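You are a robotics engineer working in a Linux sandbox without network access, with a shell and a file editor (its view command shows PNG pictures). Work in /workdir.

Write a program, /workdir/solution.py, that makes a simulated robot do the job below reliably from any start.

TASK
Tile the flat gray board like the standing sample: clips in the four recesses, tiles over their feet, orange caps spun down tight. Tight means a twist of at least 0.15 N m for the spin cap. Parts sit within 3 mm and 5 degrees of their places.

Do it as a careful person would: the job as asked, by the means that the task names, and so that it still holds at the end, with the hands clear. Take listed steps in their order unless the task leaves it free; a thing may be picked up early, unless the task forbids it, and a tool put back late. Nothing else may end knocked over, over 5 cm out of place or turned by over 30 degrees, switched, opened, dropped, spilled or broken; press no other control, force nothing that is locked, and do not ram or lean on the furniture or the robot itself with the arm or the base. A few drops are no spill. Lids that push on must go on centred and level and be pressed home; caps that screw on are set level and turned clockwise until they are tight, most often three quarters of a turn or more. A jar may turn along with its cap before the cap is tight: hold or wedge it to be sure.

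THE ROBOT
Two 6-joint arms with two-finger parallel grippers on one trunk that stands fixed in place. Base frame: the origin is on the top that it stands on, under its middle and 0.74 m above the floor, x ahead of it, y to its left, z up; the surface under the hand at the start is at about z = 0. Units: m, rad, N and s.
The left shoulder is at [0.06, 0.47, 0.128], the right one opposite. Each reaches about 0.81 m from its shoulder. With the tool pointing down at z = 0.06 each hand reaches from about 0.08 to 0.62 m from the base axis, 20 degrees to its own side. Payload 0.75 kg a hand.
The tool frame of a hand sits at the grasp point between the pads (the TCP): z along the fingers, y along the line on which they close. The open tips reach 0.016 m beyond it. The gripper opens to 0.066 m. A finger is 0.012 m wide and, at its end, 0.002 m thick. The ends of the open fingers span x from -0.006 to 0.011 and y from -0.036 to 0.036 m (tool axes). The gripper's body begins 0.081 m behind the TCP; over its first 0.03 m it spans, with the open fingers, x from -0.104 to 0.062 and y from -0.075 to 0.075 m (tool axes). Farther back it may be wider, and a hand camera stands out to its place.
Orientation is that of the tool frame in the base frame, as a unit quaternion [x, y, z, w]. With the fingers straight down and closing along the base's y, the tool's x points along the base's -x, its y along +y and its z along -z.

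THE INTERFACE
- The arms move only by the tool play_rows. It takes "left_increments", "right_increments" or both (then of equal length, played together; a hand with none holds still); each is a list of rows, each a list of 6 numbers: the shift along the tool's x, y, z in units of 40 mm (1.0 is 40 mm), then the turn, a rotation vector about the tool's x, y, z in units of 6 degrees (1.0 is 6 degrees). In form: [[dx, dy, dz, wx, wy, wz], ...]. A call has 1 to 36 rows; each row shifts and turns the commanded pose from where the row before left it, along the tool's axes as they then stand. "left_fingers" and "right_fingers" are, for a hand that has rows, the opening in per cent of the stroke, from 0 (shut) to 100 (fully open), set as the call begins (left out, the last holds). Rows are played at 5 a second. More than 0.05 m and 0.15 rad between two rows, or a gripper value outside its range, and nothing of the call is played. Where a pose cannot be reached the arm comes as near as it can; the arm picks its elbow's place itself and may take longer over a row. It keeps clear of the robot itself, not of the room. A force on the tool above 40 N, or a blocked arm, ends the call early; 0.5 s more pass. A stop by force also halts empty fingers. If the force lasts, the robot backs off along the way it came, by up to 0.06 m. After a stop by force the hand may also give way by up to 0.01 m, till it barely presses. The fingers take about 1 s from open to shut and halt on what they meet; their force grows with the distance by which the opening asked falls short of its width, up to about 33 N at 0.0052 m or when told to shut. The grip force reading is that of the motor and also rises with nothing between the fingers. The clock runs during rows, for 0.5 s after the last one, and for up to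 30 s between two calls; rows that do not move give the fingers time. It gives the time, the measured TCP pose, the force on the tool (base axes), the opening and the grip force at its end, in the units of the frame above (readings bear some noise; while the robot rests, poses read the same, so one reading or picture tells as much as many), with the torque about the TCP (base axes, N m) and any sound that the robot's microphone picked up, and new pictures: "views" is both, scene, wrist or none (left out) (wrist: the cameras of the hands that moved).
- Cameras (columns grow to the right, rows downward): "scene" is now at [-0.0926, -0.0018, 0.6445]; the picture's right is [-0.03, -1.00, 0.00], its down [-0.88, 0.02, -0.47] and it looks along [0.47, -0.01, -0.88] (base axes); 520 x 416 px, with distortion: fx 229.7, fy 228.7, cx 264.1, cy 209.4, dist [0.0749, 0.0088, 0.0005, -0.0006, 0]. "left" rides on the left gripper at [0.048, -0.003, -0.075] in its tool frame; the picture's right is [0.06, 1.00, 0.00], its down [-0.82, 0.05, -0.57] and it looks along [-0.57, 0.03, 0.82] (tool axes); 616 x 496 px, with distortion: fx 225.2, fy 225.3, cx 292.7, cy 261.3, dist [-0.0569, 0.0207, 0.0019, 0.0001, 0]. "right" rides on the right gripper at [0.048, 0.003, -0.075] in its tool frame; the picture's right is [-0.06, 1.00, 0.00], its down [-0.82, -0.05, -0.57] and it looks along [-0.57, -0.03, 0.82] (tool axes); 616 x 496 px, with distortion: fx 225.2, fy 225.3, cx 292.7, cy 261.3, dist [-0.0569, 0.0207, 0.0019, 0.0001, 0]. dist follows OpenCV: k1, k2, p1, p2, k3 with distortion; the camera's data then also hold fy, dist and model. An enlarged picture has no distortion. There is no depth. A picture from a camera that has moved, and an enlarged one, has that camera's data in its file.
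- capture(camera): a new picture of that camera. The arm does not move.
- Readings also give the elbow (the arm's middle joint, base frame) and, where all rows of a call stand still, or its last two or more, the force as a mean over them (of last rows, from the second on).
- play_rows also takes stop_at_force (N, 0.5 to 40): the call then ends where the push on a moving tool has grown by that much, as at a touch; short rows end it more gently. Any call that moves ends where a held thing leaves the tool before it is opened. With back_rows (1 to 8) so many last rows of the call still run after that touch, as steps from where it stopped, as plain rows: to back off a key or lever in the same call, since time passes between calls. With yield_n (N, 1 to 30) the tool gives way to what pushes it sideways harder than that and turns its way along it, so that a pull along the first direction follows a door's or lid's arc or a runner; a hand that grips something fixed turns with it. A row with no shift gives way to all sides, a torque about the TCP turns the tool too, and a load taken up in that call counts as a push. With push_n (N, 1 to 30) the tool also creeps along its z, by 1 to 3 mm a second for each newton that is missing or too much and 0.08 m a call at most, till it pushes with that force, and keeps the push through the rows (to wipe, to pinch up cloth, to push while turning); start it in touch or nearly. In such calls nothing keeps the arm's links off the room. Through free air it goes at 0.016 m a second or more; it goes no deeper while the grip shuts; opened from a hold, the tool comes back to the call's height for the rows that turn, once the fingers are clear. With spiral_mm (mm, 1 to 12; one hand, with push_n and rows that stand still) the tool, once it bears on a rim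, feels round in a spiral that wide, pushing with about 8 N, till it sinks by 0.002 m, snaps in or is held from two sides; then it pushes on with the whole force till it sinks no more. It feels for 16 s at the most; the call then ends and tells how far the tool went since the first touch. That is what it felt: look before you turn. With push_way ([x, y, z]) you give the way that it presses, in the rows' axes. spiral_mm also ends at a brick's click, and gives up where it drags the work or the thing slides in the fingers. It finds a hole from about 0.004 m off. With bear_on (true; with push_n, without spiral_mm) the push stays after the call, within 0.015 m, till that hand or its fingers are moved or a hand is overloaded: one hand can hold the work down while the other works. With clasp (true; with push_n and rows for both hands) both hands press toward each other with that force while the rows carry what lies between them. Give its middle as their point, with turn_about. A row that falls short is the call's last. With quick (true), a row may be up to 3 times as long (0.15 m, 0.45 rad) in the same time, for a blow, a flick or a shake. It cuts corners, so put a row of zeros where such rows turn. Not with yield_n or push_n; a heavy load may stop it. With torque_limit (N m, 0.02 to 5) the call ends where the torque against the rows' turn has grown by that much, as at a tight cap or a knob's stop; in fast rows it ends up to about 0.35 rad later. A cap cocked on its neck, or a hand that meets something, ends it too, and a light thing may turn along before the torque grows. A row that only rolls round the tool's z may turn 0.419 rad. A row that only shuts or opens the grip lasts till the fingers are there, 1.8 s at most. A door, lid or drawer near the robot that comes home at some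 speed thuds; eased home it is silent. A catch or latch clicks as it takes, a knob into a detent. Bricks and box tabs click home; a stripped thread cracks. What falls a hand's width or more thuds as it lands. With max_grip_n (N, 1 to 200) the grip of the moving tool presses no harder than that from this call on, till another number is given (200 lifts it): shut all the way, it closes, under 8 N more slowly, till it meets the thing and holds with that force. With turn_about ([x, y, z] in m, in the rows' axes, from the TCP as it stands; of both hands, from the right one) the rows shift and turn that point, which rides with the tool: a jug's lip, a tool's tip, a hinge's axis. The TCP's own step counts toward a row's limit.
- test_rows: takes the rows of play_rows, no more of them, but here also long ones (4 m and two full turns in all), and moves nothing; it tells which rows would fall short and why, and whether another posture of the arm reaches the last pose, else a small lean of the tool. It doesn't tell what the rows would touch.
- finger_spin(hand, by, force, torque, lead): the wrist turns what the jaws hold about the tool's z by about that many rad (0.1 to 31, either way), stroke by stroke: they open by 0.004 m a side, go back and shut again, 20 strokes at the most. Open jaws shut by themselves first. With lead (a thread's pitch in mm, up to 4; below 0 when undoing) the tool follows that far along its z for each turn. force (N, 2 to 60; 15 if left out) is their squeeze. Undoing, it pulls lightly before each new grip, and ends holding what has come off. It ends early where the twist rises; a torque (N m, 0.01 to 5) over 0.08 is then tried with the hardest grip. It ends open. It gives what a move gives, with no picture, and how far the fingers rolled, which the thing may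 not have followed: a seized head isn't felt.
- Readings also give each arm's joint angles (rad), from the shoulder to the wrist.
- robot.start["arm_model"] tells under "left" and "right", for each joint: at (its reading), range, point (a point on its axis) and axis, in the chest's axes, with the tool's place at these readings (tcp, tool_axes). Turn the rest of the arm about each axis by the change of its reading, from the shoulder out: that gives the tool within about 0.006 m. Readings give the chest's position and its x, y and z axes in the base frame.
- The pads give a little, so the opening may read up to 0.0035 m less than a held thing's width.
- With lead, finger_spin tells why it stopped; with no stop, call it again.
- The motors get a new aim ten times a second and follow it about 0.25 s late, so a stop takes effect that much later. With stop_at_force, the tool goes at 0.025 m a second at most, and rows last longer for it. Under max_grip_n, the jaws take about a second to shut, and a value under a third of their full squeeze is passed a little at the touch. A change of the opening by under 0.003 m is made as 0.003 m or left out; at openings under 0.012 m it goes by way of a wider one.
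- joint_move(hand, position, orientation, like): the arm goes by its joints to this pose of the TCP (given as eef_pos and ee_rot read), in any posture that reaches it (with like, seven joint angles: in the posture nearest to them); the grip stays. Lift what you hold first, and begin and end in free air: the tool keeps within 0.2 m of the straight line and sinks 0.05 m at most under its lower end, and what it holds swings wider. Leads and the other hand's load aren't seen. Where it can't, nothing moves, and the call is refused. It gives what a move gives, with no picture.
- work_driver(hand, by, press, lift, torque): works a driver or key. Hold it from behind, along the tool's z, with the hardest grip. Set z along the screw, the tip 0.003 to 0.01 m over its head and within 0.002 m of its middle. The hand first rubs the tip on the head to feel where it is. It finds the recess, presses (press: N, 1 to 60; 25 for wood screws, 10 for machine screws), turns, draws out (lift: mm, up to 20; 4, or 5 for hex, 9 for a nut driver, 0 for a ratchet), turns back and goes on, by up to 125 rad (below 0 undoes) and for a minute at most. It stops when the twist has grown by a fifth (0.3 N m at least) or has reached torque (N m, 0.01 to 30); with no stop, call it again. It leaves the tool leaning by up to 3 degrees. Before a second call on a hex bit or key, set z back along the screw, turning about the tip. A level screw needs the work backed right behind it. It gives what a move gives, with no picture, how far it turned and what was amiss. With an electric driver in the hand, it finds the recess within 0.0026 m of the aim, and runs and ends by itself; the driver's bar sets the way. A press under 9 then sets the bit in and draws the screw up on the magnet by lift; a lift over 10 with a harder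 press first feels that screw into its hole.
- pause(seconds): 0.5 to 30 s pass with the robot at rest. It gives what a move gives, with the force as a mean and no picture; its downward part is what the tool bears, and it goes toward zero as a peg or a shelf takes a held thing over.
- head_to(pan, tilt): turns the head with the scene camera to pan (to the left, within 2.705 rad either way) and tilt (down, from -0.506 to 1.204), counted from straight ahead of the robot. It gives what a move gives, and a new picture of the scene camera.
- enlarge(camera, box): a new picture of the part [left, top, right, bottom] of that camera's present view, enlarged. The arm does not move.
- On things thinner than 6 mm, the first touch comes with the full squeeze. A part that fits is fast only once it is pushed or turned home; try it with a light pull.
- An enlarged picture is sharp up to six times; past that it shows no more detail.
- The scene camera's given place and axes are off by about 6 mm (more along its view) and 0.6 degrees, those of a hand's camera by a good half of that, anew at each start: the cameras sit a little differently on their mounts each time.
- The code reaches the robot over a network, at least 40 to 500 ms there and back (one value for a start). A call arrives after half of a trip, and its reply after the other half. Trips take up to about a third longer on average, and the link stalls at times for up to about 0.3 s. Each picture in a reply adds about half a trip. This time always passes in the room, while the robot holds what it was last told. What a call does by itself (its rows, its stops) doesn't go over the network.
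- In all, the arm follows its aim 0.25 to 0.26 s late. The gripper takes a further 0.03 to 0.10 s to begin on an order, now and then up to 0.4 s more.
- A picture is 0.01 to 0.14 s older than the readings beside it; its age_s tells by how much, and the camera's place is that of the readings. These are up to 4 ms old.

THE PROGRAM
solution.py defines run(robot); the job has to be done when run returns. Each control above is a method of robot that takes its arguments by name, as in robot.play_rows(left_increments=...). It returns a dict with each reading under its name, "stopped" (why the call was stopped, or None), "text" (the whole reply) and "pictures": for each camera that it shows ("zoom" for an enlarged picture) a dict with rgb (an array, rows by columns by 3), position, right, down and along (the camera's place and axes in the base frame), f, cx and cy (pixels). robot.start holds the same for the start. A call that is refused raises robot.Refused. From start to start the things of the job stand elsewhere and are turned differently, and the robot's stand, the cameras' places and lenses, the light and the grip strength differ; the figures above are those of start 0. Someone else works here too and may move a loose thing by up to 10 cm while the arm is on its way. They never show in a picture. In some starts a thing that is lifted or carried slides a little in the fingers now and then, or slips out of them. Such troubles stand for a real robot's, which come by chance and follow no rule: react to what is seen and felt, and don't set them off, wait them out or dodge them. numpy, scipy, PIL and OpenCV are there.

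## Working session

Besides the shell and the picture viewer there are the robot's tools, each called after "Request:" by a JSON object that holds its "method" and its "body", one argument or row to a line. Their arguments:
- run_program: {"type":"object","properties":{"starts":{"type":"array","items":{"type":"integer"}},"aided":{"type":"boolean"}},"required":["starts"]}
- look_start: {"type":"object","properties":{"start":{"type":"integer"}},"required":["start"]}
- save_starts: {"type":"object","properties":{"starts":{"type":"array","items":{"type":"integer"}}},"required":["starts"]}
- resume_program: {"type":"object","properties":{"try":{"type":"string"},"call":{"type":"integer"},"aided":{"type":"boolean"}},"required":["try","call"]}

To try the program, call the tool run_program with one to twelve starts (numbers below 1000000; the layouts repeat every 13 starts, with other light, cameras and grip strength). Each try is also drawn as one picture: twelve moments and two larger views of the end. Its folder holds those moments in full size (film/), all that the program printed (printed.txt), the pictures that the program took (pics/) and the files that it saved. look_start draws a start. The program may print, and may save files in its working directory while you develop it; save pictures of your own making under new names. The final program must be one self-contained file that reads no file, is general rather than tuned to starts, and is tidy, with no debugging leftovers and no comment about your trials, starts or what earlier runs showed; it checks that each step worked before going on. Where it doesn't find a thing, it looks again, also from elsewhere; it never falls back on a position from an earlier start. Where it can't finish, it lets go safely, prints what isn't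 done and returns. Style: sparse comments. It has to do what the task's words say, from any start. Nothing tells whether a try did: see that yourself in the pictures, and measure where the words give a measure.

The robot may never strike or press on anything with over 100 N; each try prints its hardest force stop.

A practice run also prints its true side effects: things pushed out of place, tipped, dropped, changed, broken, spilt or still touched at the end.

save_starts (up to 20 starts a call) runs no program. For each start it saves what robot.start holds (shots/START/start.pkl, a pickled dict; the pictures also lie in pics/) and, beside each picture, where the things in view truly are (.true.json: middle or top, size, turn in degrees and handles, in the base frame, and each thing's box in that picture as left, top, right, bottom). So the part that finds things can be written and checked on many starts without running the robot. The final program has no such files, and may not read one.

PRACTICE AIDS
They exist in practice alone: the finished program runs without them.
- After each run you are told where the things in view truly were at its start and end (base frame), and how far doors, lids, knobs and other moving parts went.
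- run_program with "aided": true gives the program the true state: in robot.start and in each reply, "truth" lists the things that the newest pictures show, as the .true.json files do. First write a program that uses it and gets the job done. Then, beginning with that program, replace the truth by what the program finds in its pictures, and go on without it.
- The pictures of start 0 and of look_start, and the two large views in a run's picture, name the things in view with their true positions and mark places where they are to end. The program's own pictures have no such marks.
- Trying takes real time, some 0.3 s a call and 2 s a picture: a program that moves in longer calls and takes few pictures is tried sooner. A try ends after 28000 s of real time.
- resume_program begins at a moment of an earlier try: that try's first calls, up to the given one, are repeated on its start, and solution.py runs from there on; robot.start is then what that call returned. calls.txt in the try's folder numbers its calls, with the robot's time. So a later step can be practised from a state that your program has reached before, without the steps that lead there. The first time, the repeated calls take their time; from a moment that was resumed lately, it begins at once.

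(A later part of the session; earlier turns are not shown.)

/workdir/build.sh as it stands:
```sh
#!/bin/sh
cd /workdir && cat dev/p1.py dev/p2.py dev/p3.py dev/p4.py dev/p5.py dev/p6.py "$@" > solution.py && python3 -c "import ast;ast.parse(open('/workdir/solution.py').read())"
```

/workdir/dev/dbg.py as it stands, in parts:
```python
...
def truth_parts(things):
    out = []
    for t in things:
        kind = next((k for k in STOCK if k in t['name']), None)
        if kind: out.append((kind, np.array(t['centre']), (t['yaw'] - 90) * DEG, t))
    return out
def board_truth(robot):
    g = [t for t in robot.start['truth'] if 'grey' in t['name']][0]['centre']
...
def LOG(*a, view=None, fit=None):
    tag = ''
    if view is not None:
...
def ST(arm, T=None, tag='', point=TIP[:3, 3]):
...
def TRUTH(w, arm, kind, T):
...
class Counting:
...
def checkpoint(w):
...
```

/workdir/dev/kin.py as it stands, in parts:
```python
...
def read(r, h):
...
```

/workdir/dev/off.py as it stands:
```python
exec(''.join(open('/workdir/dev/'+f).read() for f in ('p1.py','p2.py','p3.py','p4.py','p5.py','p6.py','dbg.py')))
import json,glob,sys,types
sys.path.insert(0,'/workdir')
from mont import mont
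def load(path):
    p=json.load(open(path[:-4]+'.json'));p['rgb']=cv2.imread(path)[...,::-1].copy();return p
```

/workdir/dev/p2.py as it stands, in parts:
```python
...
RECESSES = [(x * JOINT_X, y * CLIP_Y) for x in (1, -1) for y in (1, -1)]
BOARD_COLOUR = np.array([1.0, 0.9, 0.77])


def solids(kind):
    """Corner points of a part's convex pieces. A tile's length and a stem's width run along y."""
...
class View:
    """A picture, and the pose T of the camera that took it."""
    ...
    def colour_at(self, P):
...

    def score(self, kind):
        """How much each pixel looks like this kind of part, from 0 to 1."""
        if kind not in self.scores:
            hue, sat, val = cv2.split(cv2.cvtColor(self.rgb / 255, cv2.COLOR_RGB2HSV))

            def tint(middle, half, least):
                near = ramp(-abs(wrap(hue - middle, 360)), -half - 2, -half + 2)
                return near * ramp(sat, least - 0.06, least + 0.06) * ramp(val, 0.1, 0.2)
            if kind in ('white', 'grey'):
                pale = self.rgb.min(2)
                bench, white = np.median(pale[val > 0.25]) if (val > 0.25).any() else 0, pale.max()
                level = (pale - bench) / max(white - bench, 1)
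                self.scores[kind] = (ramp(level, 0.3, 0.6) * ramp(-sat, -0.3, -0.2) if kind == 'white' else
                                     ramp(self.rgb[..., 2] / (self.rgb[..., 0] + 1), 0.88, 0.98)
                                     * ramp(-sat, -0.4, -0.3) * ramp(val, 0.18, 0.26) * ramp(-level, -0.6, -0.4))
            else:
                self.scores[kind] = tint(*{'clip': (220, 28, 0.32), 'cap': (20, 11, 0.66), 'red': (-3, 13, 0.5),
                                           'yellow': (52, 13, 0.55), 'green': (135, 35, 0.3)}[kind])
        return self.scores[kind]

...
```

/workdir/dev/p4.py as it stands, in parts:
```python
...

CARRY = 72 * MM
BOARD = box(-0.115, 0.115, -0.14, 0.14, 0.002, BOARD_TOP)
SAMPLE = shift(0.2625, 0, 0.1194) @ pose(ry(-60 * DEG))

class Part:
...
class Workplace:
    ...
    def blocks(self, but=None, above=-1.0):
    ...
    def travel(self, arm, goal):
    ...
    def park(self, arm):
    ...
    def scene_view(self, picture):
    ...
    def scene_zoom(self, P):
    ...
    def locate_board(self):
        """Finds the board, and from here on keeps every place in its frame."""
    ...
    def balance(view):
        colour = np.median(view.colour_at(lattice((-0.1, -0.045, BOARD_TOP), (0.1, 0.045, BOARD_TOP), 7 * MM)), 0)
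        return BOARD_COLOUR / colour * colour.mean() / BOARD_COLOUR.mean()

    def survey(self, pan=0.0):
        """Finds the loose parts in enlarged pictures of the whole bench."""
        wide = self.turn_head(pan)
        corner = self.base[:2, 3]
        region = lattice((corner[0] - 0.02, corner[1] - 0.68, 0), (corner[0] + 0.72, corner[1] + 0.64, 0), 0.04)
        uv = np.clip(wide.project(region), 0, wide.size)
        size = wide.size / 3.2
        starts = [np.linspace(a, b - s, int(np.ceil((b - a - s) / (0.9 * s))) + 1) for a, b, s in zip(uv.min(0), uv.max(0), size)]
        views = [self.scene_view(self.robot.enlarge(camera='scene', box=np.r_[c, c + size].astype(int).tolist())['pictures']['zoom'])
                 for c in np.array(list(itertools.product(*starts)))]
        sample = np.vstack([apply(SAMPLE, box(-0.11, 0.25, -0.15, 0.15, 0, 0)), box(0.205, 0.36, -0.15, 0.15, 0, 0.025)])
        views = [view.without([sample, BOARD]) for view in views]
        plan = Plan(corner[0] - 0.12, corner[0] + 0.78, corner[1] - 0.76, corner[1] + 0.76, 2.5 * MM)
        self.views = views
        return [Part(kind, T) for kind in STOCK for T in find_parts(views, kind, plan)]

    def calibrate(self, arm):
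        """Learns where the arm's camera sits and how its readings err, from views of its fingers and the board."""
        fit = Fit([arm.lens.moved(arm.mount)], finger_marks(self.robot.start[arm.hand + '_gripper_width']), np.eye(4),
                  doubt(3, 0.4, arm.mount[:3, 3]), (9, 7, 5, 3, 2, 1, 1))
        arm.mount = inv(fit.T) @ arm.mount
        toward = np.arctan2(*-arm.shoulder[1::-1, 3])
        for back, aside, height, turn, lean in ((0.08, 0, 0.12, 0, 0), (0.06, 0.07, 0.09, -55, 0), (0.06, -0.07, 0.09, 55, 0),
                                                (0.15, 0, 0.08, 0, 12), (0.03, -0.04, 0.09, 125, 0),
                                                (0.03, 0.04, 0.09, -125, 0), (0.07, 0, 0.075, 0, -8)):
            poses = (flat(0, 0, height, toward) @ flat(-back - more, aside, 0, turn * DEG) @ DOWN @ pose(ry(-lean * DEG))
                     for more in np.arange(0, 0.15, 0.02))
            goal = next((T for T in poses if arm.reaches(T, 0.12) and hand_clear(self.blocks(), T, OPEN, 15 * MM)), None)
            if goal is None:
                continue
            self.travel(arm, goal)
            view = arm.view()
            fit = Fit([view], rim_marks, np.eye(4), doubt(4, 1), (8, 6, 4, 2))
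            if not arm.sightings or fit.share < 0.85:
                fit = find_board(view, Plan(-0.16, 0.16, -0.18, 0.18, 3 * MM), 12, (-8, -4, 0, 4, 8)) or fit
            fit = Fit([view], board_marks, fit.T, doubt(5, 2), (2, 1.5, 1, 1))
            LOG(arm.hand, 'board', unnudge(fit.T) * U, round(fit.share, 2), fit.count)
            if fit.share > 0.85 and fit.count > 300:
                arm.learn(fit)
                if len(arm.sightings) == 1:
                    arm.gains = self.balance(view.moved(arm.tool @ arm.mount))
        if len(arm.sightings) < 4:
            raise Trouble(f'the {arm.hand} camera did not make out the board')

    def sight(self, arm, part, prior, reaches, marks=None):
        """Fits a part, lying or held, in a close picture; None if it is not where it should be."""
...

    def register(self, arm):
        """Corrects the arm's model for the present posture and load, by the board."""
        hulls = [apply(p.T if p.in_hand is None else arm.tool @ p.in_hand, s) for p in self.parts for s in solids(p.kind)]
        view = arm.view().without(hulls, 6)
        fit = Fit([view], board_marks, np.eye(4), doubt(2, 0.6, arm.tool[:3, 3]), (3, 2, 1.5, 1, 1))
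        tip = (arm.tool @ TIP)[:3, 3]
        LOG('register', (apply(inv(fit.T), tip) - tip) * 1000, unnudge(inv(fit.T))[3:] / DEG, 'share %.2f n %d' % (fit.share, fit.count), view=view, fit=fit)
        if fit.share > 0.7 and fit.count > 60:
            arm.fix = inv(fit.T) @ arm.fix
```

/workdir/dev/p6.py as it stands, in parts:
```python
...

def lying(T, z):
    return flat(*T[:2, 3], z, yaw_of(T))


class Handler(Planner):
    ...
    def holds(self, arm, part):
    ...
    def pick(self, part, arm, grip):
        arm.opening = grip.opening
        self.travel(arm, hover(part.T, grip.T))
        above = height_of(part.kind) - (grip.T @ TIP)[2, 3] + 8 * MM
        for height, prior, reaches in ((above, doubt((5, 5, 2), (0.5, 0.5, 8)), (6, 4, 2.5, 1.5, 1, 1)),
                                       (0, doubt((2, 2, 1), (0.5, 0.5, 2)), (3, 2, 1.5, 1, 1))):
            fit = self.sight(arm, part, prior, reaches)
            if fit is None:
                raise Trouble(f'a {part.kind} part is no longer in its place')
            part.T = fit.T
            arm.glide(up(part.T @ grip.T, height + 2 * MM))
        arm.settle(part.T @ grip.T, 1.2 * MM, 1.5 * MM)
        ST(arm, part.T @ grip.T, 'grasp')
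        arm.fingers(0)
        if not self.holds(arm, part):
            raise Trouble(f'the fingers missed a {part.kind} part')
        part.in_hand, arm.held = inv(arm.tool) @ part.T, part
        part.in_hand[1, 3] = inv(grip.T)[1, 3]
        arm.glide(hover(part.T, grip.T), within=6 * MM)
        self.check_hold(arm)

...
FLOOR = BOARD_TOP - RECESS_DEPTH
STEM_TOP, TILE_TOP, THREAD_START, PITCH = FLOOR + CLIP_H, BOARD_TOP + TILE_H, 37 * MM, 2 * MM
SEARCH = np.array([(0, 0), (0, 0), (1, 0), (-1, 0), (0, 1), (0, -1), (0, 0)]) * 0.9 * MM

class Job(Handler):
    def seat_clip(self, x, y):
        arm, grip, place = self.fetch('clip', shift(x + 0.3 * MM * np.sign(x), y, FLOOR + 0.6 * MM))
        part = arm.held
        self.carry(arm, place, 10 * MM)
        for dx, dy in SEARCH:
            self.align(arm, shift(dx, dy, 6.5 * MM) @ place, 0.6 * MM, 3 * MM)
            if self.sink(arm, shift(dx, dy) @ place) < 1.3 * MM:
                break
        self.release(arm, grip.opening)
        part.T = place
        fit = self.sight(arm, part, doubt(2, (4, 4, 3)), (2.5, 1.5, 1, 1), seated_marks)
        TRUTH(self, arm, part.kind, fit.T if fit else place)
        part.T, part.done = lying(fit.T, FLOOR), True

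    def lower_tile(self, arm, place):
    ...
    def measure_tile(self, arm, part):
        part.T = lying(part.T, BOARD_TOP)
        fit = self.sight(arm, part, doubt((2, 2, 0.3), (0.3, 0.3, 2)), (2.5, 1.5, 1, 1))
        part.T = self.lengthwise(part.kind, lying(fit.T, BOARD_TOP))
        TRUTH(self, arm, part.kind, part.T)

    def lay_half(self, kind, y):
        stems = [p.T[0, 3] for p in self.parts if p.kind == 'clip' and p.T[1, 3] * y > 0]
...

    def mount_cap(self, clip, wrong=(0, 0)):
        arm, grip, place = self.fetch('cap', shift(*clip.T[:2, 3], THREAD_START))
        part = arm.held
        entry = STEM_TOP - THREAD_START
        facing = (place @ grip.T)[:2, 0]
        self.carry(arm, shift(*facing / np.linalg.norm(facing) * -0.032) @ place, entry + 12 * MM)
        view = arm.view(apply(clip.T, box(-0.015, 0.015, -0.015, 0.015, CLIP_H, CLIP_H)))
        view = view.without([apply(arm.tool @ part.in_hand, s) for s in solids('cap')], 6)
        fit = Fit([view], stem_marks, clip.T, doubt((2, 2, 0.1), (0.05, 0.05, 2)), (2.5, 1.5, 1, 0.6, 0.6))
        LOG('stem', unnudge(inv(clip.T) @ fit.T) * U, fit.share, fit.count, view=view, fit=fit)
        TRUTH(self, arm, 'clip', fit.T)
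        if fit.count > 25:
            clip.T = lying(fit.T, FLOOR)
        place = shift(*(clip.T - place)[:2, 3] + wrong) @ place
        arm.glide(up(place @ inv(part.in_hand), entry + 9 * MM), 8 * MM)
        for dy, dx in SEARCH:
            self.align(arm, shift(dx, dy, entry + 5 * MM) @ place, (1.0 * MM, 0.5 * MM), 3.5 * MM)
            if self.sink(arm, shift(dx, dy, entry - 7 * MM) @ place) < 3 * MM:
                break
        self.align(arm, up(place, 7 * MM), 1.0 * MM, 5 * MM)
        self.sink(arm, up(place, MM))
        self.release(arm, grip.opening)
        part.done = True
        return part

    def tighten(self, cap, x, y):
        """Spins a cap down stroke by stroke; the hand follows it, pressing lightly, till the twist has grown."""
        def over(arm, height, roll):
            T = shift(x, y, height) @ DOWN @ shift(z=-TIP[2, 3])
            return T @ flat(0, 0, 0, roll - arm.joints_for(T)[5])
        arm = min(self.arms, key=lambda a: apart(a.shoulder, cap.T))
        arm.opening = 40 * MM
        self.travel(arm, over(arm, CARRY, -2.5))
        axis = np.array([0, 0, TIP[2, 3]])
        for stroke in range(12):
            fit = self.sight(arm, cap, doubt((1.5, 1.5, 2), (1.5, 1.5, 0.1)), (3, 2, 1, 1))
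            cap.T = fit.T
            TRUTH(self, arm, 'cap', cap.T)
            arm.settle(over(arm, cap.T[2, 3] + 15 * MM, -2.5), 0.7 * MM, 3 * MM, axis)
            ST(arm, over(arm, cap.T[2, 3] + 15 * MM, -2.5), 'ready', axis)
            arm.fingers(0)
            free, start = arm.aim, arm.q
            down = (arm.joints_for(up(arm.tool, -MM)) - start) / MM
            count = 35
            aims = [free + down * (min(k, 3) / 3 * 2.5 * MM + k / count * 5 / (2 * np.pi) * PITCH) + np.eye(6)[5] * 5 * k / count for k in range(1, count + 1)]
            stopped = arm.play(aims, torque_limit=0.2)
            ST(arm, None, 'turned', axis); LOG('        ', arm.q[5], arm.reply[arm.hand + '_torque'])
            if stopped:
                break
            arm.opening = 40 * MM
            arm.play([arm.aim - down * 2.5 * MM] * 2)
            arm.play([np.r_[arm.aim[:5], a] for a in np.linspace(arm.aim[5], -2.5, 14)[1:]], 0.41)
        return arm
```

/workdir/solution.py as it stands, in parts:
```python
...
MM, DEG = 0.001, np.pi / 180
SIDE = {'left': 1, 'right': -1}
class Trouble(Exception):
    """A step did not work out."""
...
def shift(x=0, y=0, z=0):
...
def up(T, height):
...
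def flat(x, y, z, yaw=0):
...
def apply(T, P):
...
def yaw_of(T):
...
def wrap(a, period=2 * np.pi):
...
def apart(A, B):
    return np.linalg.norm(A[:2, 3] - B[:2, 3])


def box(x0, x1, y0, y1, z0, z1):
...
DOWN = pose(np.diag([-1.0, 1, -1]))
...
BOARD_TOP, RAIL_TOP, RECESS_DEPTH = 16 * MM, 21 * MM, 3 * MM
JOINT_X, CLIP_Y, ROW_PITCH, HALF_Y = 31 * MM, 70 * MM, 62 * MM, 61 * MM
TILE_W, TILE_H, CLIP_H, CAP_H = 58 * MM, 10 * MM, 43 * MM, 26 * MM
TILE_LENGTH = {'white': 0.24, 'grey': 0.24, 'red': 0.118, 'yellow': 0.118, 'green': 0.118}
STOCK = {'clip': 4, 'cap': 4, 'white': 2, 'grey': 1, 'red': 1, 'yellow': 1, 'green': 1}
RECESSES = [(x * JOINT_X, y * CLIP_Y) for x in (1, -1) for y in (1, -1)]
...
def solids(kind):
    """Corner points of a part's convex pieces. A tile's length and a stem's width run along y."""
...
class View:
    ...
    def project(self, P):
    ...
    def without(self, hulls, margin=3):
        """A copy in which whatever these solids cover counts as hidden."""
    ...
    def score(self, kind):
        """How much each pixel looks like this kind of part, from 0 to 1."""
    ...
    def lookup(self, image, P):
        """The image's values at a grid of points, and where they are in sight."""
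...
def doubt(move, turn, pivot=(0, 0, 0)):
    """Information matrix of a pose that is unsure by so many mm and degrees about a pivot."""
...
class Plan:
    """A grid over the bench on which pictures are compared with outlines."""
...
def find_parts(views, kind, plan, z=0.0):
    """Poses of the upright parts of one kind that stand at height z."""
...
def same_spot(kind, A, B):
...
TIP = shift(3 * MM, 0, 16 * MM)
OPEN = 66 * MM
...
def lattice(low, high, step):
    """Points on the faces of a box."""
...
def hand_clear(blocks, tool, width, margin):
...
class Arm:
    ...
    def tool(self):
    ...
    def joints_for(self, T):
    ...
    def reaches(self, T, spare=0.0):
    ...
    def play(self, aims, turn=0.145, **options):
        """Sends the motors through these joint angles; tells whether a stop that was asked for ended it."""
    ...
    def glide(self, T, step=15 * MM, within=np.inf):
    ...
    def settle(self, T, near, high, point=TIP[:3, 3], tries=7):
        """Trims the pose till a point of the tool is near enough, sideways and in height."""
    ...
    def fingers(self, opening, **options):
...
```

View /workdir/tmp/m.png

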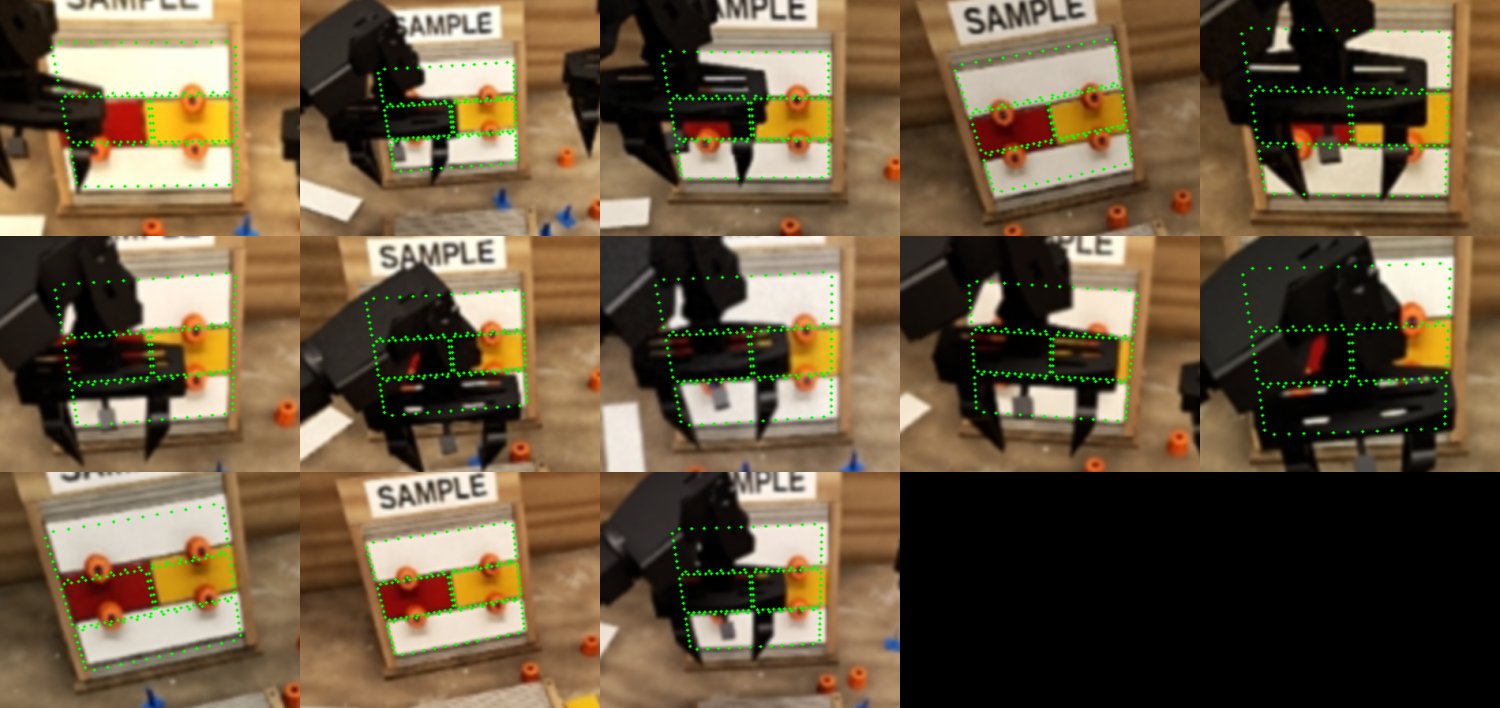

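```bash
cd /workdir && cp -r dev tmp/dev_ctx3 && python3 - <<'E'
import re
p=open('dev/p4.py').read()
a=p.index('    def survey(self'); b=p.index('    def calibrate(self')
p=p[:a]+'''    def read_sample(self, length, x, y):
        """The kind of tile that the sample has at a place."""
        view = self.scene_zoom(apply(SAMPLE, box(-0.1, 0.1, -0.14, 0.14, 0, 0)))
        face = apply(SAMPLE, lattice((x - 0.01, y - length / 3, 0), (x + 0.01, y + length / 3, 0), 5 * MM))
        scores = {kind: view.lookup(view.score(kind), face[None])[0].mean() for kind in TILE_LENGTH if TILE_LENGTH[kind] == length}
        LOG('sample', x, y, scores)
        if max(scores.values()) < 0.3:
            raise Trouble('the sample cannot be made out')
        return max(scores, key=scores.get)

    def head_views(self):
        wide, corner = self.scene_view(self.picture), self.base[:2, 3]
        region = lattice((corner[0] - 0.02, corner[1] - 0.68, 0), (corner[0] + 0.72, corner[1] + 0.64, 0), 0.04)
        uv, size = np.clip(wide.project(region), 0, wide.size), wide.size / 3.2
        starts = [np.linspace(a, b - s, int(np.ceil((b - a - s) / (0.9 * s))) + 1)
                  for a, b, s in zip(uv.min(0), uv.max(0), size)]
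        boxes = [np.r_[c, c + size].astype(int).tolist() for c in np.array(list(itertools.product(*starts)))]
        return [self.scene_view(self.robot.enlarge(camera='scene', box=b)['pictures']['zoom']) for b in boxes]

    def hand_views(self, arm):
        views = []
        for swing, radius in itertools.product((0.3, -0.3, -0.85, -1.4), (0.25, 0.45)):
            goal = arm.shoulder @ flat(0, 0, 0, swing * SIDE[arm.hand]) @ shift(radius, 0, 0.06) @ DOWN
            if arm.reaches(goal, 0.1) and hand_clear(self.blocks(), goal, OPEN, 20 * MM):
                self.travel(arm, goal)
                views.append(arm.view())
        return views

    def missing(self):
        return [kind for kind in STOCK if sum(p.kind == kind for p in self.parts) < STOCK[kind]]

    def search(self, views):
        """Adds the parts that these views show and that are not known yet."""
        corner = self.base[:2, 3]
        sample = np.vstack([apply(SAMPLE, box(-0.11, 0.25, -0.15, 0.15, 0, 0)), box(0.205, 0.36, -0.15, 0.15, 0, 0.025)])
        bench = Plan(corner[0] - 0.12, corner[0] + 0.78, corner[1] - 0.76, corner[1] + 0.76, 2.5 * MM)
        board = Plan(-0.26, 0.26, -0.28, 0.28)
        for z, plan, hidden in ((0, bench, [sample, BOARD]), (BOARD_TOP, board, [sample]), (TILE_TOP, board, [sample])):
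            for kind in self.missing():
                known = [p for p in self.parts if p.kind == kind]
                hulls = hidden + [apply(p.T, s) for p in known for s in solids(kind)]
                for T in find_parts([view.without(hulls) for view in views], kind, plan, z):
                    on_board = abs(T[0, 3]) < 0.12 and abs(T[1, 3]) < 0.145
                    if on_board == (z > 0) and kind in self.missing() and not any(same_spot(kind, p.T, T) for p in known):
                        self.parts.append(Part(kind, T))
                        LOG('found', kind, T[:3, 3] * 1000, round(yaw_of(T) / DEG))

    def take_stock(self):
        for arm in self.arms:
            self.park(arm)
        self.search(self.head_views())

'''+p[b:]
a=p.index('    def register(self')
p=p[:a].rstrip()+'\n'
p=p.replace("CARRY = 72 * MM\n","CARRY, TILE_TOP = 72 * MM, BOARD_TOP + TILE_H\n")
open('dev/p4.py','w').write(p)

p=open('dev/p6.py').read()
p=p.replace("STEM_TOP, TILE_TOP, THREAD_START, PITCH = FLOOR + CLIP_H, BOARD_TOP + TILE_H, 37 * MM, 2 * MM","STEM_TOP, THREAD_START, PITCH = FLOOR + CLIP_H, 38 * MM, 3 * MM")
a=p.index('    def tighten(self')
p=p[:a]+'''    def tighten(self, cap, x, y):
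        """Spins a cap down stroke by stroke; the hand follows it, pressing lightly, till the twist has grown."""
        def over(height):
            T = shift(x, y, height) @ DOWN @ shift(z=-TIP[2, 3])
            return T @ flat(0, 0, 0, -STROKE / 2 - arm.joints_for(T)[5])
        arm = min(self.arms, key=lambda a: apart(a.shoulder, cap.T))
        arm.opening = 40 * MM
        self.travel(arm, over(CARRY))
        axis, roll = np.array([0, 0, TIP[2, 3]]), np.eye(6)[5]
        for _ in range(10):
            fit = self.sight(arm, cap, doubt((1.5, 1.5, 2), (1.5, 1.5, 0.1)), (3, 2, 1, 1))
            cap.T = fit.T if fit else cap.T
            TRUTH(self, arm, 'cap', cap.T)
            arm.settle(over(cap.T[2, 3] + 14 * MM), 0.7 * MM, 3 * MM, axis)
            ST(arm, over(cap.T[2, 3] + 14 * MM), 'ready', axis)
            arm.fingers(0)
            down = (arm.joints_for(up(arm.tool, -MM)) - arm.q) / MM
            turned = np.linspace(0, STROKE, 36)[1:]
            stopped = arm.play([arm.aim + roll * a + down * (min(a * 5, 2) * MM + a / (2 * np.pi) * PITCH) for a in turned],
                               torque_limit=0.15)
            ST(arm, None, 'turned', axis); LOG('        ', arm.q[5], arm.reply[arm.hand + '_torque'])
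            twist = self.twist(arm) if stopped else 0
            arm.opening = 40 * MM
            arm.play([arm.aim - down * 2 * MM * (not stopped)] * 2)
            if twist > 0.19:
                break
            arm.play([np.r_[arm.aim[:5], a] for a in np.linspace(arm.aim[5], -STROKE / 2, 14)[1:]], 0.41)
        arm.glide(up(arm.tool, 35 * MM))
        fit = self.sight(arm, cap, doubt((1.5, 1.5, 2), (1.5, 1.5, 0.1)), (3, 2, 1, 1))
        cap.T = fit.T if fit else cap.T
        TRUTH(self, arm, 'cap', cap.T)
        if twist < 0.19 or cap.T[2, 3] > TILE_TOP + 3 * MM:
            raise Trouble('a cap did not spin down tight')

    @staticmethod
    def twist(arm):
        """Leans on the held cap a little at a time; gives the twist that it has borne."""
        felt = []
        while len(felt) < 10 and max(felt, default=0) < 0.25:
            arm.play([np.r_[arm.aim[:5], arm.q[5] + 0.058]] * 2)
            felt.append(arm.reply[arm.hand + '_torque'][2])
            LOG('        twist %.3f lead %.1f' % (arm.q[5], (arm.aim - arm.q)[5] * 1000), arm.reply[arm.hand + '_torque'], arm.force)
        return np.mean(felt[-2:]) if felt[-1] < 0.25 else felt[-1]

    def cap_clip(self, x, y):
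        clip = min((p for p in self.parts if p.kind == 'clip'), key=lambda p: apart(p.T, shift(x, y)))
        mounted = [p for p in self.parts if p.kind == 'cap' and p.done and apart(p.T, clip.T) < 0.01]
        self.tighten(mounted[0] if mounted else self.mount_cap(clip), *clip.T[:2, 3])

    def recover(self):
        """Frees the hands after a step went wrong, and looks for whatever is no longer in its place."""
        for arm in self.arms:
            part = arm.held
            if part:
                self.parts.remove(part)
                arm.held = None
            if arm.tool[2, 3] < 0.15:
                arm.fingers(max(arm.opening, min(arm.width + 12 * MM, OPEN)))
                arm.glide(up(arm.tool, 0.12 - arm.tool[2, 3]))
        if self.missing():
            self.take_stock()
        for arm in self.arms:
            if set(self.missing()) - {'grey', 'green'}:
                self.search(self.hand_views(arm))

    def prepare(self):
        self.locate_board()
        steps = [(self.seat_clip, *r) for r in sorted(RECESSES, key=lambda r: -r[1])]
        steps += [(self.lay_half, self.read_sample(0.118, 0, y), y) for y in (HALF_Y, -HALF_Y)]
        steps += [(self.lay_long, self.read_sample(0.24, x, 0), x) for x in (ROW_PITCH, -ROW_PITCH)]
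        steps += [(self.cap_clip, *r) for r in sorted(RECESSES, key=lambda r: -r[1])]
        self.steps = [(s[0].__name__, *s[1:]) for s in steps]
        self.take_stock()
        for arm in self.arms:
            self.calibrate(arm)

    def work(self):
        failures = 0
        while self.steps and failures < 4:
            checkpoint(self)
            name, *args = self.steps[0]
            LOG('STEP', name, args)
            try:
                getattr(self, name)(*args)
                self.steps.pop(0)
                failures = 0
            except Trouble as trouble:
                LOG('TROUBLE', trouble); print('c%d' % self.robot.calls, name, trouble)
                checkpoint(self)
                failures += 1
                self.recover()
        for arm in self.arms:
            self.park(arm)
'''
p=p.replace("SEARCH = np","STROKE = 5.0\nSEARCH = np")
p=p.replace("""            if fit is None:
                raise Trouble(f'a {part.kind} part is no longer""","""            if fit is None:
                self.parts.remove(part)
                raise Trouble(f'a {part.kind} part is no longer""")
p=p.replace("""        if not self.holds(arm, part):
            raise Trouble(f'the fingers missed""","""        if not self.holds(arm, part):
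            self.parts.remove(part)
            raise Trouble(f'the fingers missed""")
p=p.replace("""        part.T, part.done = lying(fit.T, FLOOR), True
""","""        if fit is None:
            self.parts.remove(part)
            raise Trouble('a clip is not where it was put')
        part.T = fit.T
        if apart(fit.T, place) > 2.5 * MM or fit.T[2, 3] > FLOOR + 2 * MM or tilt_of(fit.T) > 3 * DEG:
            raise Trouble('a clip did not sit down in its recess')
        part.T, part.done = lying(fit.T, FLOOR), True
""")
p=p.replace("def lying(T, z):","def tilt_of(T):\n    return np.arccos(min(T[2, 2], 1))\n\n\ndef lying(T, z):")
p=p.replace("def mount_cap(self, clip, wrong=(0, 0)):","def mount_cap(self, clip):").replace("[:2, 3] + wrong)","[:2, 3])")
p=p.replace("""        fit = self.sight(arm, part, doubt((2, 2, 0.3), (0.3, 0.3, 2)), (2.5, 1.5, 1, 1))
""","""        fit = self.sight(arm, part, doubt((2, 2, 0.3), (0.3, 0.3, 2)), (2.5, 1.5, 1, 1))
        if fit is None:
            self.parts.remove(part)
            raise Trouble('a tile is not where it was put')
""")
open('dev/p6.py','w').write(p)
E
cat > dev/x7.py <<'E'
def report(w):
    things = w.robot.capture(camera='scene').get('truth')
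    if things:
        out = []
        for k, c, y, t in truth_parts(things):
            c = (c - w.robot.B) * 1000
            if abs(c[0]) < 115 and abs(c[1]) < 140: out.append('%s%s y%d t%d' % (k, c.round().astype(int).tolist(), round(wrap(y, np.pi) / DEG), t['tilt']))
        LOG('END', *out)
def run(robot):
    w = Job(Counting(robot))
    w.prepare()
    w.work()
    report(w)
    print('left', len(w.steps))
E
./build.sh dev/dbg.py dev/x7.py && grep -n "views" solution.py | head -30
```

```text
349:    def __init__(self, views, marks, start, prior, reaches, least=2.5):
353:                     for view in views for v, m, image in marks(view, self.T)]
387:    def spread(self, views, image_of, z):
389:        layers = [view.lookup(image_of(view), P) for view in views]
454:def find_parts(views, kind, plan, z=0.0):
457:        return plan.spread(views, lambda v: v.score(kind), z + height)
475:        near = [v for v in views if v.shows(v.project(apply(shift(z=z) @ group[0], np.vstack(solids(kind))))).any()]
721:            self.play([self.aim], views='wrist')
883:    def head_views(self):
892:    def hand_views(self, arm):
893:        views = []
898:                views.append(arm.view())
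899:        return views
904:    def search(self, views):
905:        """Adds the parts that these views show and that are not known yet."""
914:                for T in find_parts([view.without(hulls) for view in views], kind, plan, z):
923:        self.search(self.head_views())
926:        """Learns where the arm's camera sits and how its readings err, from views of its fingers and the board."""
1372:                self.search(self.hand_views(arm))
1441:    d = {k: v for k, v in w.__dict__.items() if k not in ('arms', 'parts', 'robot', 'views')}
```

Request:
{"method": "run_program", "body": {
  "starts": [1,6,7,10],
  "aided": true
}}

```text
start 1: the program crashed; ended at 12 s after 6 calls; force stops 0; side effects: none; picture: runs/020_start1/film.png
truly, at the start (base frame, m): red half tile middle [0.376, -0.382, 0.005], turned -105.0 degrees; yellow half tile middle [0.202, -0.225, 0.005], turned 10.0 degrees; white long tile middle [0.114, 0.221, 0.005], turned -115.0 degrees; white long tile middle [0.521, 0.301, 0.005], turned -118.0 degrees; leveling clip middle [0.373, -0.153, 0.022], turned -91.0 degrees; leveling clip middle [0.463, -0.083, 0.022], turned 103.0 degrees; leveling clip middle [0.317, -0.199, 0.022], turned 124.0 degrees; leveling clip middle [0.41, -0.199, 0.022], turned 118.0 degrees; spin cap middle [0.563, -0.229, 0.013], turned -165.0 degrees; spin cap middle [0.183, -0.034, 0.013], turned -14.0 degrees; spin cap middle [0.42, -0.262, 0.013], turned 47.0 degrees; spin cap middle [0.456, -0.481, 0.013], turned 101.0 degrees; green half tile middle [0.255, -0.315, 0.005], turned 0.0 degrees; grey long tile middle [0.325, 0.31, 0.005], turned -90.0 degrees
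truly, at the end (base frame, m): red half tile middle [0.376, -0.382, 0.005], turned -105.0 degrees; yellow half tile middle [0.202, -0.225, 0.005], turned 10.0 degrees; white long tile middle [0.114, 0.221, 0.005], turned -115.0 degrees; white long tile middle [0.521, 0.301, 0.005], turned -118.0 degrees; leveling clip middle [0.373, -0.153, 0.022], turned -91.0 degrees; leveling clip middle [0.463, -0.083, 0.022], turned 103.0 degrees; leveling clip middle [0.317, -0.199, 0.022], turned 124.0 degrees; leveling clip middle [0.41, -0.199, 0.022], turned 118.0 degrees; spin cap middle [0.563, -0.229, 0.013], turned -165.0 degrees; spin cap middle [0.183, -0.034, 0.013], turned -14.0 degrees; spin cap middle [0.42, -0.262, 0.013], turned 47.0 degrees; spin cap middle [0.456, -0.481, 0.013], turned 101.0 degrees; green half tile middle [0.255, -0.315, 0.005], turned 0.0 degrees; grey long tile middle [0.325, 0.31, 0.005], turned -90.0 degrees
Traceback (most recent call last):
  File "solution.py", line 1512, in run
    w.prepare()
    ~~~~~~~~~^^
  File "solution.py", line 1377, in prepare
    steps += [(self.lay_half, self.read_sample(0.118, 0, y), y) for y in (HALF_Y, -HALF_Y)]
                              ~~~~~~~~~~~~~~~~^^^^^^^^^^^^^
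  File "solution.py", line 880, in read_sample
    raise Trouble('the sample cannot be made out')
<run_path>.Trouble: the sample cannot be made out

start 6: the program crashed; ended at 13 s after 6 calls; force stops 0; side effects: none; picture: runs/020_start6/film.png
truly, at the start (base frame, m): red half tile middle [0.25, -0.489, 0.005], turned 64.0 degrees; yellow half tile middle [0.188, -0.184, 0.005], turned 127.0 degrees; white long tile middle [0.133, 0.216, 0.005], turned -82.0 degrees; white long tile middle [0.502, 0.281, 0.005], turned 136.0 degrees; leveling clip middle [0.456, -0.036, 0.022], turned -157.0 degrees; leveling clip middle [0.525, -0.497, 0.022], turned 124.0 degrees; leveling clip middle [0.321, -0.216, 0.022], turned -25.0 degrees; leveling clip middle [0.496, -0.365, 0.022], turned -86.0 degrees; spin cap middle [0.136, 0.04, 0.013], turned 72.0 degrees; spin cap middle [0.062, -0.304, 0.013], turned 63.0 degrees; spin cap middle [0.458, -0.102, 0.013], turned -56.0 degrees; spin cap middle [0.618, -0.271, 0.013], turned 148.0 degrees; green half tile middle [0.255, -0.315, 0.005], turned 0.0 degrees; grey long tile middle [0.325, 0.31, 0.005], turned -90.0 degrees
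truly, at the end (base frame, m): red half tile middle [0.25, -0.489, 0.005], turned 64.0 degrees; yellow half tile middle [0.188, -0.184, 0.005], turned 127.0 degrees; white long tile middle [0.133, 0.216, 0.005], turned -82.0 degrees; white long tile middle [0.502, 0.281, 0.005], turned 136.0 degrees; leveling clip middle [0.456, -0.036, 0.022], turned -157.0 degrees; leveling clip middle [0.525, -0.497, 0.022], turned 124.0 degrees; leveling clip middle [0.321, -0.216, 0.022], turned -25.0 degrees; leveling clip middle [0.496, -0.365, 0.022], turned -86.0 degrees; spin cap middle [0.136, 0.04, 0.013], turned 72.0 degrees; spin cap middle [0.062, -0.304, 0.013], turned 63.0 degrees; spin cap middle [0.458, -0.102, 0.013], turned -56.0 degrees; spin cap middle [0.618, -0.271, 0.013], turned 148.0 degrees; grey long tile middle [0.325, 0.31, 0.005], turned -90.0 degrees; green half tile middle [0.255, -0.315, 0.005], turned 0.0 degrees
Traceback (most recent call last):
  File "solution.py", line 1512, in run
    w.prepare()
    ~~~~~~~~~^^
  File "solution.py", line 1377, in prepare
    steps += [(self.lay_half, self.read_sample(0.118, 0, y), y) for y in (HALF_Y, -HALF_Y)]
                              ~~~~~~~~~~~~~~~~^^^^^^^^^^^^^
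  File "solution.py", line 880, in read_sample
    raise Trouble('the sample cannot be made out')
<run_path>.Trouble: the sample cannot be made out

start 7: the program crashed; ended at 12 s after 6 calls; force stops 0; side effects: none; picture: runs/020_start7/film.png
truly, at the start (base frame, m): red half tile middle [0.28, -0.43, 0.005], turned -162.0 degrees; yellow half tile middle [0.271, -0.208, 0.005], turned 59.0 degrees; white long tile middle [0.049, 0.227, 0.005], turned -47.0 degrees; white long tile middle [0.506, 0.225, 0.005], turned 7.0 degrees; leveling clip middle [0.457, 0.031, 0.022], turned -59.0 degrees; leveling clip middle [0.493, -0.442, 0.022], turned 169.0 degrees; leveling clip middle [0.54, -0.353, 0.022], turned -164.0 degrees; leveling clip middle [0.465, -0.141, 0.022], turned 35.0 degrees; spin cap middle [0.456, 0.11, 0.013], turned -51.0 degrees; spin cap middle [0.131, -0.059, 0.013], turned -137.0 degrees; spin cap middle [0.66, -0.375, 0.013], turned -176.0 degrees; spin cap middle [0.474, -0.268, 0.013], turned 95.0 degrees; green half tile middle [0.255, -0.315, 0.005], turned 0.0 degrees; grey long tile middle [0.325, 0.31, 0.005], turned -90.0 degrees
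truly, at the end (base frame, m): red half tile middle [0.28, -0.43, 0.005], turned -162.0 degrees; yellow half tile middle [0.271, -0.208, 0.005], turned 59.0 degrees; white long tile middle [0.049, 0.227, 0.005], turned -47.0 degrees; white long tile middle [0.506, 0.225, 0.005], turned 7.0 degrees; leveling clip middle [0.457, 0.031, 0.022], turned -59.0 degrees; leveling clip middle [0.493, -0.442, 0.022], turned 169.0 degrees; leveling clip middle [0.54, -0.353, 0.022], turned -164.0 degrees; leveling clip middle [0.465, -0.141, 0.022], turned 35.0 degrees; spin cap middle [0.456, 0.11, 0.013], turned -51.0 degrees; spin cap middle [0.131, -0.059, 0.013], turned -137.0 degrees; spin cap middle [0.66, -0.375, 0.013], turned -176.0 degrees; spin cap middle [0.474, -0.268, 0.013], turned 95.0 degrees; grey long tile middle [0.325, 0.31, 0.005], turned -90.0 degrees; green half tile middle [0.255, -0.315, 0.005], turned 0.0 degrees
Traceback (most recent call last):
  File "solution.py", line 1512, in run
    w.prepare()
    ~~~~~~~~~^^
  File "solution.py", line 1377, in prepare
    steps += [(self.lay_half, self.read_sample(0.118, 0, y), y) for y in (HALF_Y, -HALF_Y)]
                              ~~~~~~~~~~~~~~~~^^^^^^^^^^^^^
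  File "solution.py", line 880, in read_sample
    raise Trouble('the sample cannot be made out')
<run_path>.Trouble: the sample cannot be made out

start 10: the program crashed; ended at 6 s after 6 calls; force stops 0; side effects: none; picture: runs/020_start10/film.png
truly, at the start (base frame, m): red half tile middle [0.254, -0.539, 0.005], turned 152.0 degrees; yellow half tile middle [0.156, -0.249, 0.005], turned -42.0 degrees; white long tile middle [0.151, 0.18, 0.005], turned -179.0 degrees; white long tile middle [0.511, 0.231, 0.005], turned -176.0 degrees; leveling clip middle [0.465, -0.056, 0.022], turned -141.0 degrees; leveling clip middle [0.52, -0.422, 0.022], turned -23.0 degrees; leveling clip middle [0.378, -0.509, 0.022], turned 113.0 degrees; leveling clip middle [0.372, -0.44, 0.022], turned 164.0 degrees; spin cap middle [0.443, -0.347, 0.013], turned 0.0 degrees; spin cap middle [0.513, -0.619, 0.013], turned 49.0 degrees; spin cap middle [0.416, -0.263, 0.013], turned -141.0 degrees; spin cap middle [0.522, -0.327, 0.013], turned 174.0 degrees; green half tile middle [0.255, -0.415, 0.005], turned 0.0 degrees; grey long tile middle [0.325, 0.21, 0.005], turned -90.0 degrees
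truly, at the end (base frame, m): red half tile middle [0.254, -0.539, 0.005], turned 152.0 degrees; yellow half tile middle [0.156, -0.249, 0.005], turned -42.0 degrees; white long tile middle [0.151, 0.18, 0.005], turned -179.0 degrees; white long tile middle [0.511, 0.231, 0.005], turned -176.0 degrees; leveling clip middle [0.465, -0.056, 0.022], turned -141.0 degrees; leveling clip middle [0.52, -0.422, 0.022], turned -23.0 degrees; leveling clip middle [0.378, -0.509, 0.022], turned 113.0 degrees; leveling clip middle [0.372, -0.44, 0.022], turned 164.0 degrees; spin cap middle [0.443, -0.347, 0.013], turned 0.0 degrees; spin cap middle [0.513, -0.619, 0.013], turned 49.0 degrees; spin cap middle [0.416, -0.263, 0.013], turned -141.0 degrees; spin cap middle [0.522, -0.327, 0.013], turned 174.0 degrees; green half tile middle [0.255, -0.415, 0.005], turned 0.0 degrees; grey long tile middle [0.325, 0.21, 0.005], turned -90.0 degrees
Traceback (most recent call last):
  File "solution.py", line 1512, in run
    w.prepare()
    ~~~~~~~~~^^
  File "solution.py", line 1377, in prepare
    steps += [(self.lay_half, self.read_sample(0.118, 0, y), y) for y in (HALF_Y, -HALF_Y)]
                              ~~~~~~~~~~~~~~~~^^^^^^^^^^^^^
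  File "solution.py", line 880, in read_sample
    raise Trouble('the sample cannot be made out')
<run_path>.Trouble: the sample cannot be made out
```

```bash
cd /workdir && cat runs/020_start1/log.txt; ls runs/020_start1/pics; python3 mont.py 4 380 runs/020_start{1,6,7,10}/pics/*5*_zoom.png 2>&1 | tail -1
```

```text
 sample 0 0.061 {'red': np.float32(0.9798594), 'yellow': np.float32(0.0), 'green': np.float32(0.0)}
 sample 0 -0.061 {'red': np.float32(0.0), 'yellow': np.float32(0.0022245783), 'green': np.float32(0.0)}
000_left.json
000_left.png
000_right.json
000_right.png
000_scene.json
000_scene.png
004_scene.json
004_scene.png
005_zoom.json
005_zoom.png
006_zoom.json
006_zoom.png
007_zoom.json
007_zoom.png
```

```bash
cd /workdir && python3 mont.py 4 380 runs/020_start{1,6,7,10}/pics/007_zoom.png; python3 - <<'E'
import cv2,numpy as np
for s in (1,6,7,10):
    im=cv2.imread(f'/workdir/runs/020_start{s}/pics/007_zoom.png');h,w=im.shape[:2]
    for name,(x,y) in dict(yellow=(.8,.5),red=(.2,.5),white=(.5,.25),white2=(.5,.75)).items():
        c=im[int(y*h)-4:int(y*h)+4,int(x*w)-4:int(x*w)+4].mean((0,1))
        print(s,name,c[::-1].round(),cv2.cvtColor((c[None,None]/255).astype(np.float32),cv2.COLOR_BGR2HSV)[0,0].round(2),end=' | ')
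    print()
E
```

```text
1 yellow [202. 134.  10.] [38.72  0.95  0.79] | 1 red [108.   8.   5.] [1.84 0.96 0.42] | 1 white [210. 195. 173.] [36.15  0.17  0.82] | 1 white2 [207. 193. 172.] [35.93  0.17  0.81] | 
6 yellow [185. 114.   8.] [35.72  0.95  0.73] | 6 red [100.   7.   5.] [1.4  0.95 0.39] | 6 white [209. 193. 168.] [36.29  0.2   0.82] | 6 white2 [209. 194. 168.] [37.71  0.2   0.82] | 
7 yellow [207. 150.  19.] [41.69  0.91  0.81] | 7 red [114.  10.   9.] [0.73 0.92 0.45] | 7 white [216. 206. 197.] [29.04  0.09  0.85] | 7 white2 [214. 205. 195.] [31.65  0.09  0.84] | [ WARN:0@0.030] global loadsave.cpp:275 findDecoder imread_('runs/020_start10/pics/007_zoom.png'): can't open/read file: check file path/integrity
Traceback (most recent call last):
  File "/workdir/mont.py", line 14, in <module>
    mont(sys.argv[3:],'/workdir/tmp/m.png',int(sys.argv[1]),int(sys.argv[2]))
    ~~~~^^^^^^^^^^^^^^^^^^^^^^^^^^^^^^^^^^^^^^^^^^^^^^^^^^^^^^^^^^^^^^^^^^^^^
  File "/workdir/mont.py", line 6, in mont
    im=cv2.resize(im,(w,int(im.shape[0]*w/im.shape[1])),interpolation=cv2.INTER_AREA if im.shape[1]>w else cv2.INTER_CUBIC)
                            ^^^^^^^^
AttributeError: 'NoneType' object has no attribute 'shape'
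[ WARN:0@0.026] global loadsave.cpp:275 findDecoder imread_('/workdir/runs/020_start10/pics/007_zoom.png'): can't open/read file: check file path/integrity
Traceback (most recent call last):
  File "<stdin>", line 3, in <module>
AttributeError: 'NoneType' object has no attribute 'shape'
```

View /workdir/tmp/m.png

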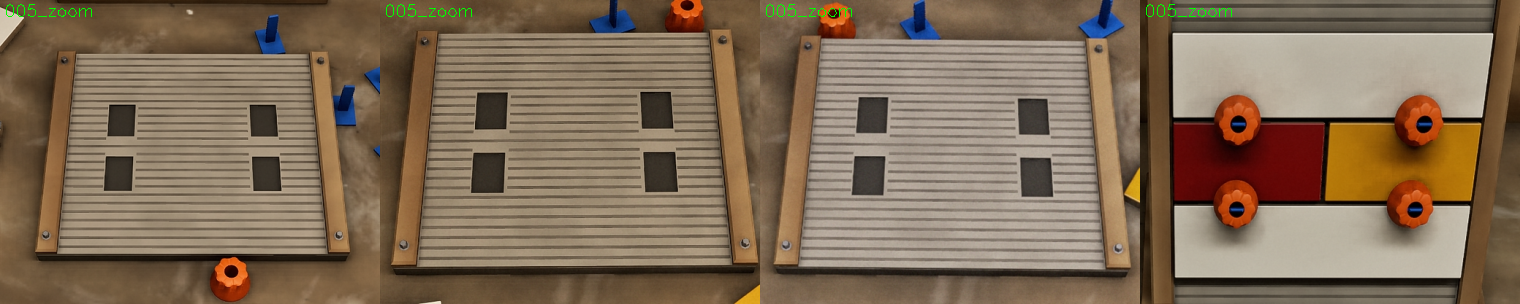

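```bash
cd /workdir && python3 - <<'E'
p=open('dev/p4.py').read()
a=p.index('    def read_sample(self'); b=p.index('    def head_views(self')
p=p[:a]+'''    def read_sample(self, x, y):
        """The kind of tile that the sample has at a place; the outer rows are long tiles."""
        view = self.scene_view(self.picture)
        colour, board = (np.median(view.colour_at(P), 0) for P in (
            apply(SAMPLE, lattice((x - 0.01, y - 0.04, 0), (x + 0.01, y + 0.04, 0), 5 * MM)), BARE))
        hue = cv2.cvtColor(colour[None, None] / 255, cv2.COLOR_RGB2HSV)[0, 0, 0]
        LOG('sample', x, y, colour, board, hue)
        if x:
            return 'white' if colour.mean() > 0.85 * board.mean() else 'grey'
        return min(('red', 'yellow', 'green'), key=lambda kind: abs(wrap(hue - TINTS[kind][0], 360)))

'''+p[b:]
p=p.replace("view.colour_at(lattice((-0.1, -0.045, BOARD_TOP), (0.1, 0.045, BOARD_TOP), 7 * MM))","view.colour_at(BARE)")
p=p.replace("SAMPLE = shift","BARE = lattice((-0.1, -0.045, BOARD_TOP), (0.1, 0.045, BOARD_TOP), 7 * MM)\nSAMPLE = shift")
open('dev/p4.py','w').write(p)
p=open('dev/p2.py').read()
p=p.replace("""tint(*{'clip': (220, 28, 0.32), 'cap': (20, 11, 0.66), 'red': (-3, 13, 0.5),
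                                           'yellow': (52, 13, 0.55), 'green': (135, 35, 0.3)}[kind])""","tint(*TINTS[kind])")
p=p.replace("BOARD_COLOUR = np.array([1.0, 0.9, 0.77])\n","""BOARD_COLOUR = np.array([1.0, 0.9, 0.77])
TINTS = {'clip': (220, 28, 0.32), 'cap': (20, 11, 0.66), 'red': (-3, 13, 0.5), 'yellow': (50, 15, 0.55),
         'green': (135, 35, 0.3)}  # hue, its range either way, least saturation
""")
open('dev/p2.py','w').write(p)
p=open('dev/p6.py').read()
p=p.replace("read_sample(0.118, 0, y)","read_sample(0, y)").replace("read_sample(0.24, x, 0)","read_sample(x, 0)")
open('dev/p6.py','w').write(p)
E
cat > tmp/t13.py <<'E'
exec(open('/workdir/dev/off.py').read())
import os
for s in range(33):
    d=pickle.load(open(f'shots/{s}/start.pkl','rb'));d['truth']=json.load(open(f'shots/{s}/pics/000_scene.true.json'))['things']
    try: B=board_truth(types.SimpleNamespace(start=d))
    except: continue
    v=View(d['pictures']['scene']); v.T=shift(*-B)@v.T
    out=[]
    board=np.percentile(v.colour_at(BARE).mean(1),60)
    for x in (.062,-.062):
        c=v.colour_at(apply(SAMPLE, lattice((x - 0.01, -0.11, 0), (x + 0.01, 0.11, 0), 5 * MM))).mean(1)
        out.append(np.percentile(c,85)/board)
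    g=np.median(v.colour_at(lattice((-.01,.25,.01),(.02,.37,.01),.005)).mean(1))/board
    print(s,np.round(out,2),round(g,2),end=' | ')
E
python3 tmp/t13.py
```

```text
0 [1.17 1.14] 0.6 | 1 [1.27 1.22] 0.58 | 2 [1.37 1.31] 0.62 | 3 [1.33 1.3 ] 0.63 | 4 [1.32 1.38] 0.64 | 5 [1.25 1.19] 0.47 | 6 [1.56 0.23] 0.69 | 7 [1.22 1.18] 0.59 | 8 [1.61 1.58] 0.66 | 9 [1.6  0.25] 0.68 | 10 [1.3  1.31] 0.63 | 11 [1.29 1.27] 0.64 | 12 [1.32 1.27] 0.58 | 13 [1.4  1.38] 0.6 | 14 [1.36 1.29] 0.54 | 15 [1.42 1.38] 0.6 | 16 [1.37 1.35] 0.65 | 17 [1.49 1.44] 0.64 | 18 [1.29 1.18] 0.45 | 19 [1.37 0.28] 0.71 | 20 [1.34 1.28] 0.53 | 21 [1.31 1.29] 0.7 | 22 [1.63 0.25] 0.65 | 23 [1.33 1.32] 0.64 | 24 [1.35 1.36] 0.65 | 25 [1.18 1.16] 0.61 | 26 [1.42 1.35] 0.61 | 27 [1.28 1.23] 0.56 | 28 [1.52 1.37] 0.61 | 29 [1.28 1.26] 0.64 | 30 [1.33 1.36] 0.61 | 31 [1.35 1.27] 0.45 | 32 [1.27 1.25] 0.68 | 
```

```bash
cd /workdir && sed -i "s/> 0.85 \* board.mean()/> 0.9 * board.mean()/" dev/p4.py && ./build.sh dev/dbg.py dev/x7.py
```

```text
(no output)
```

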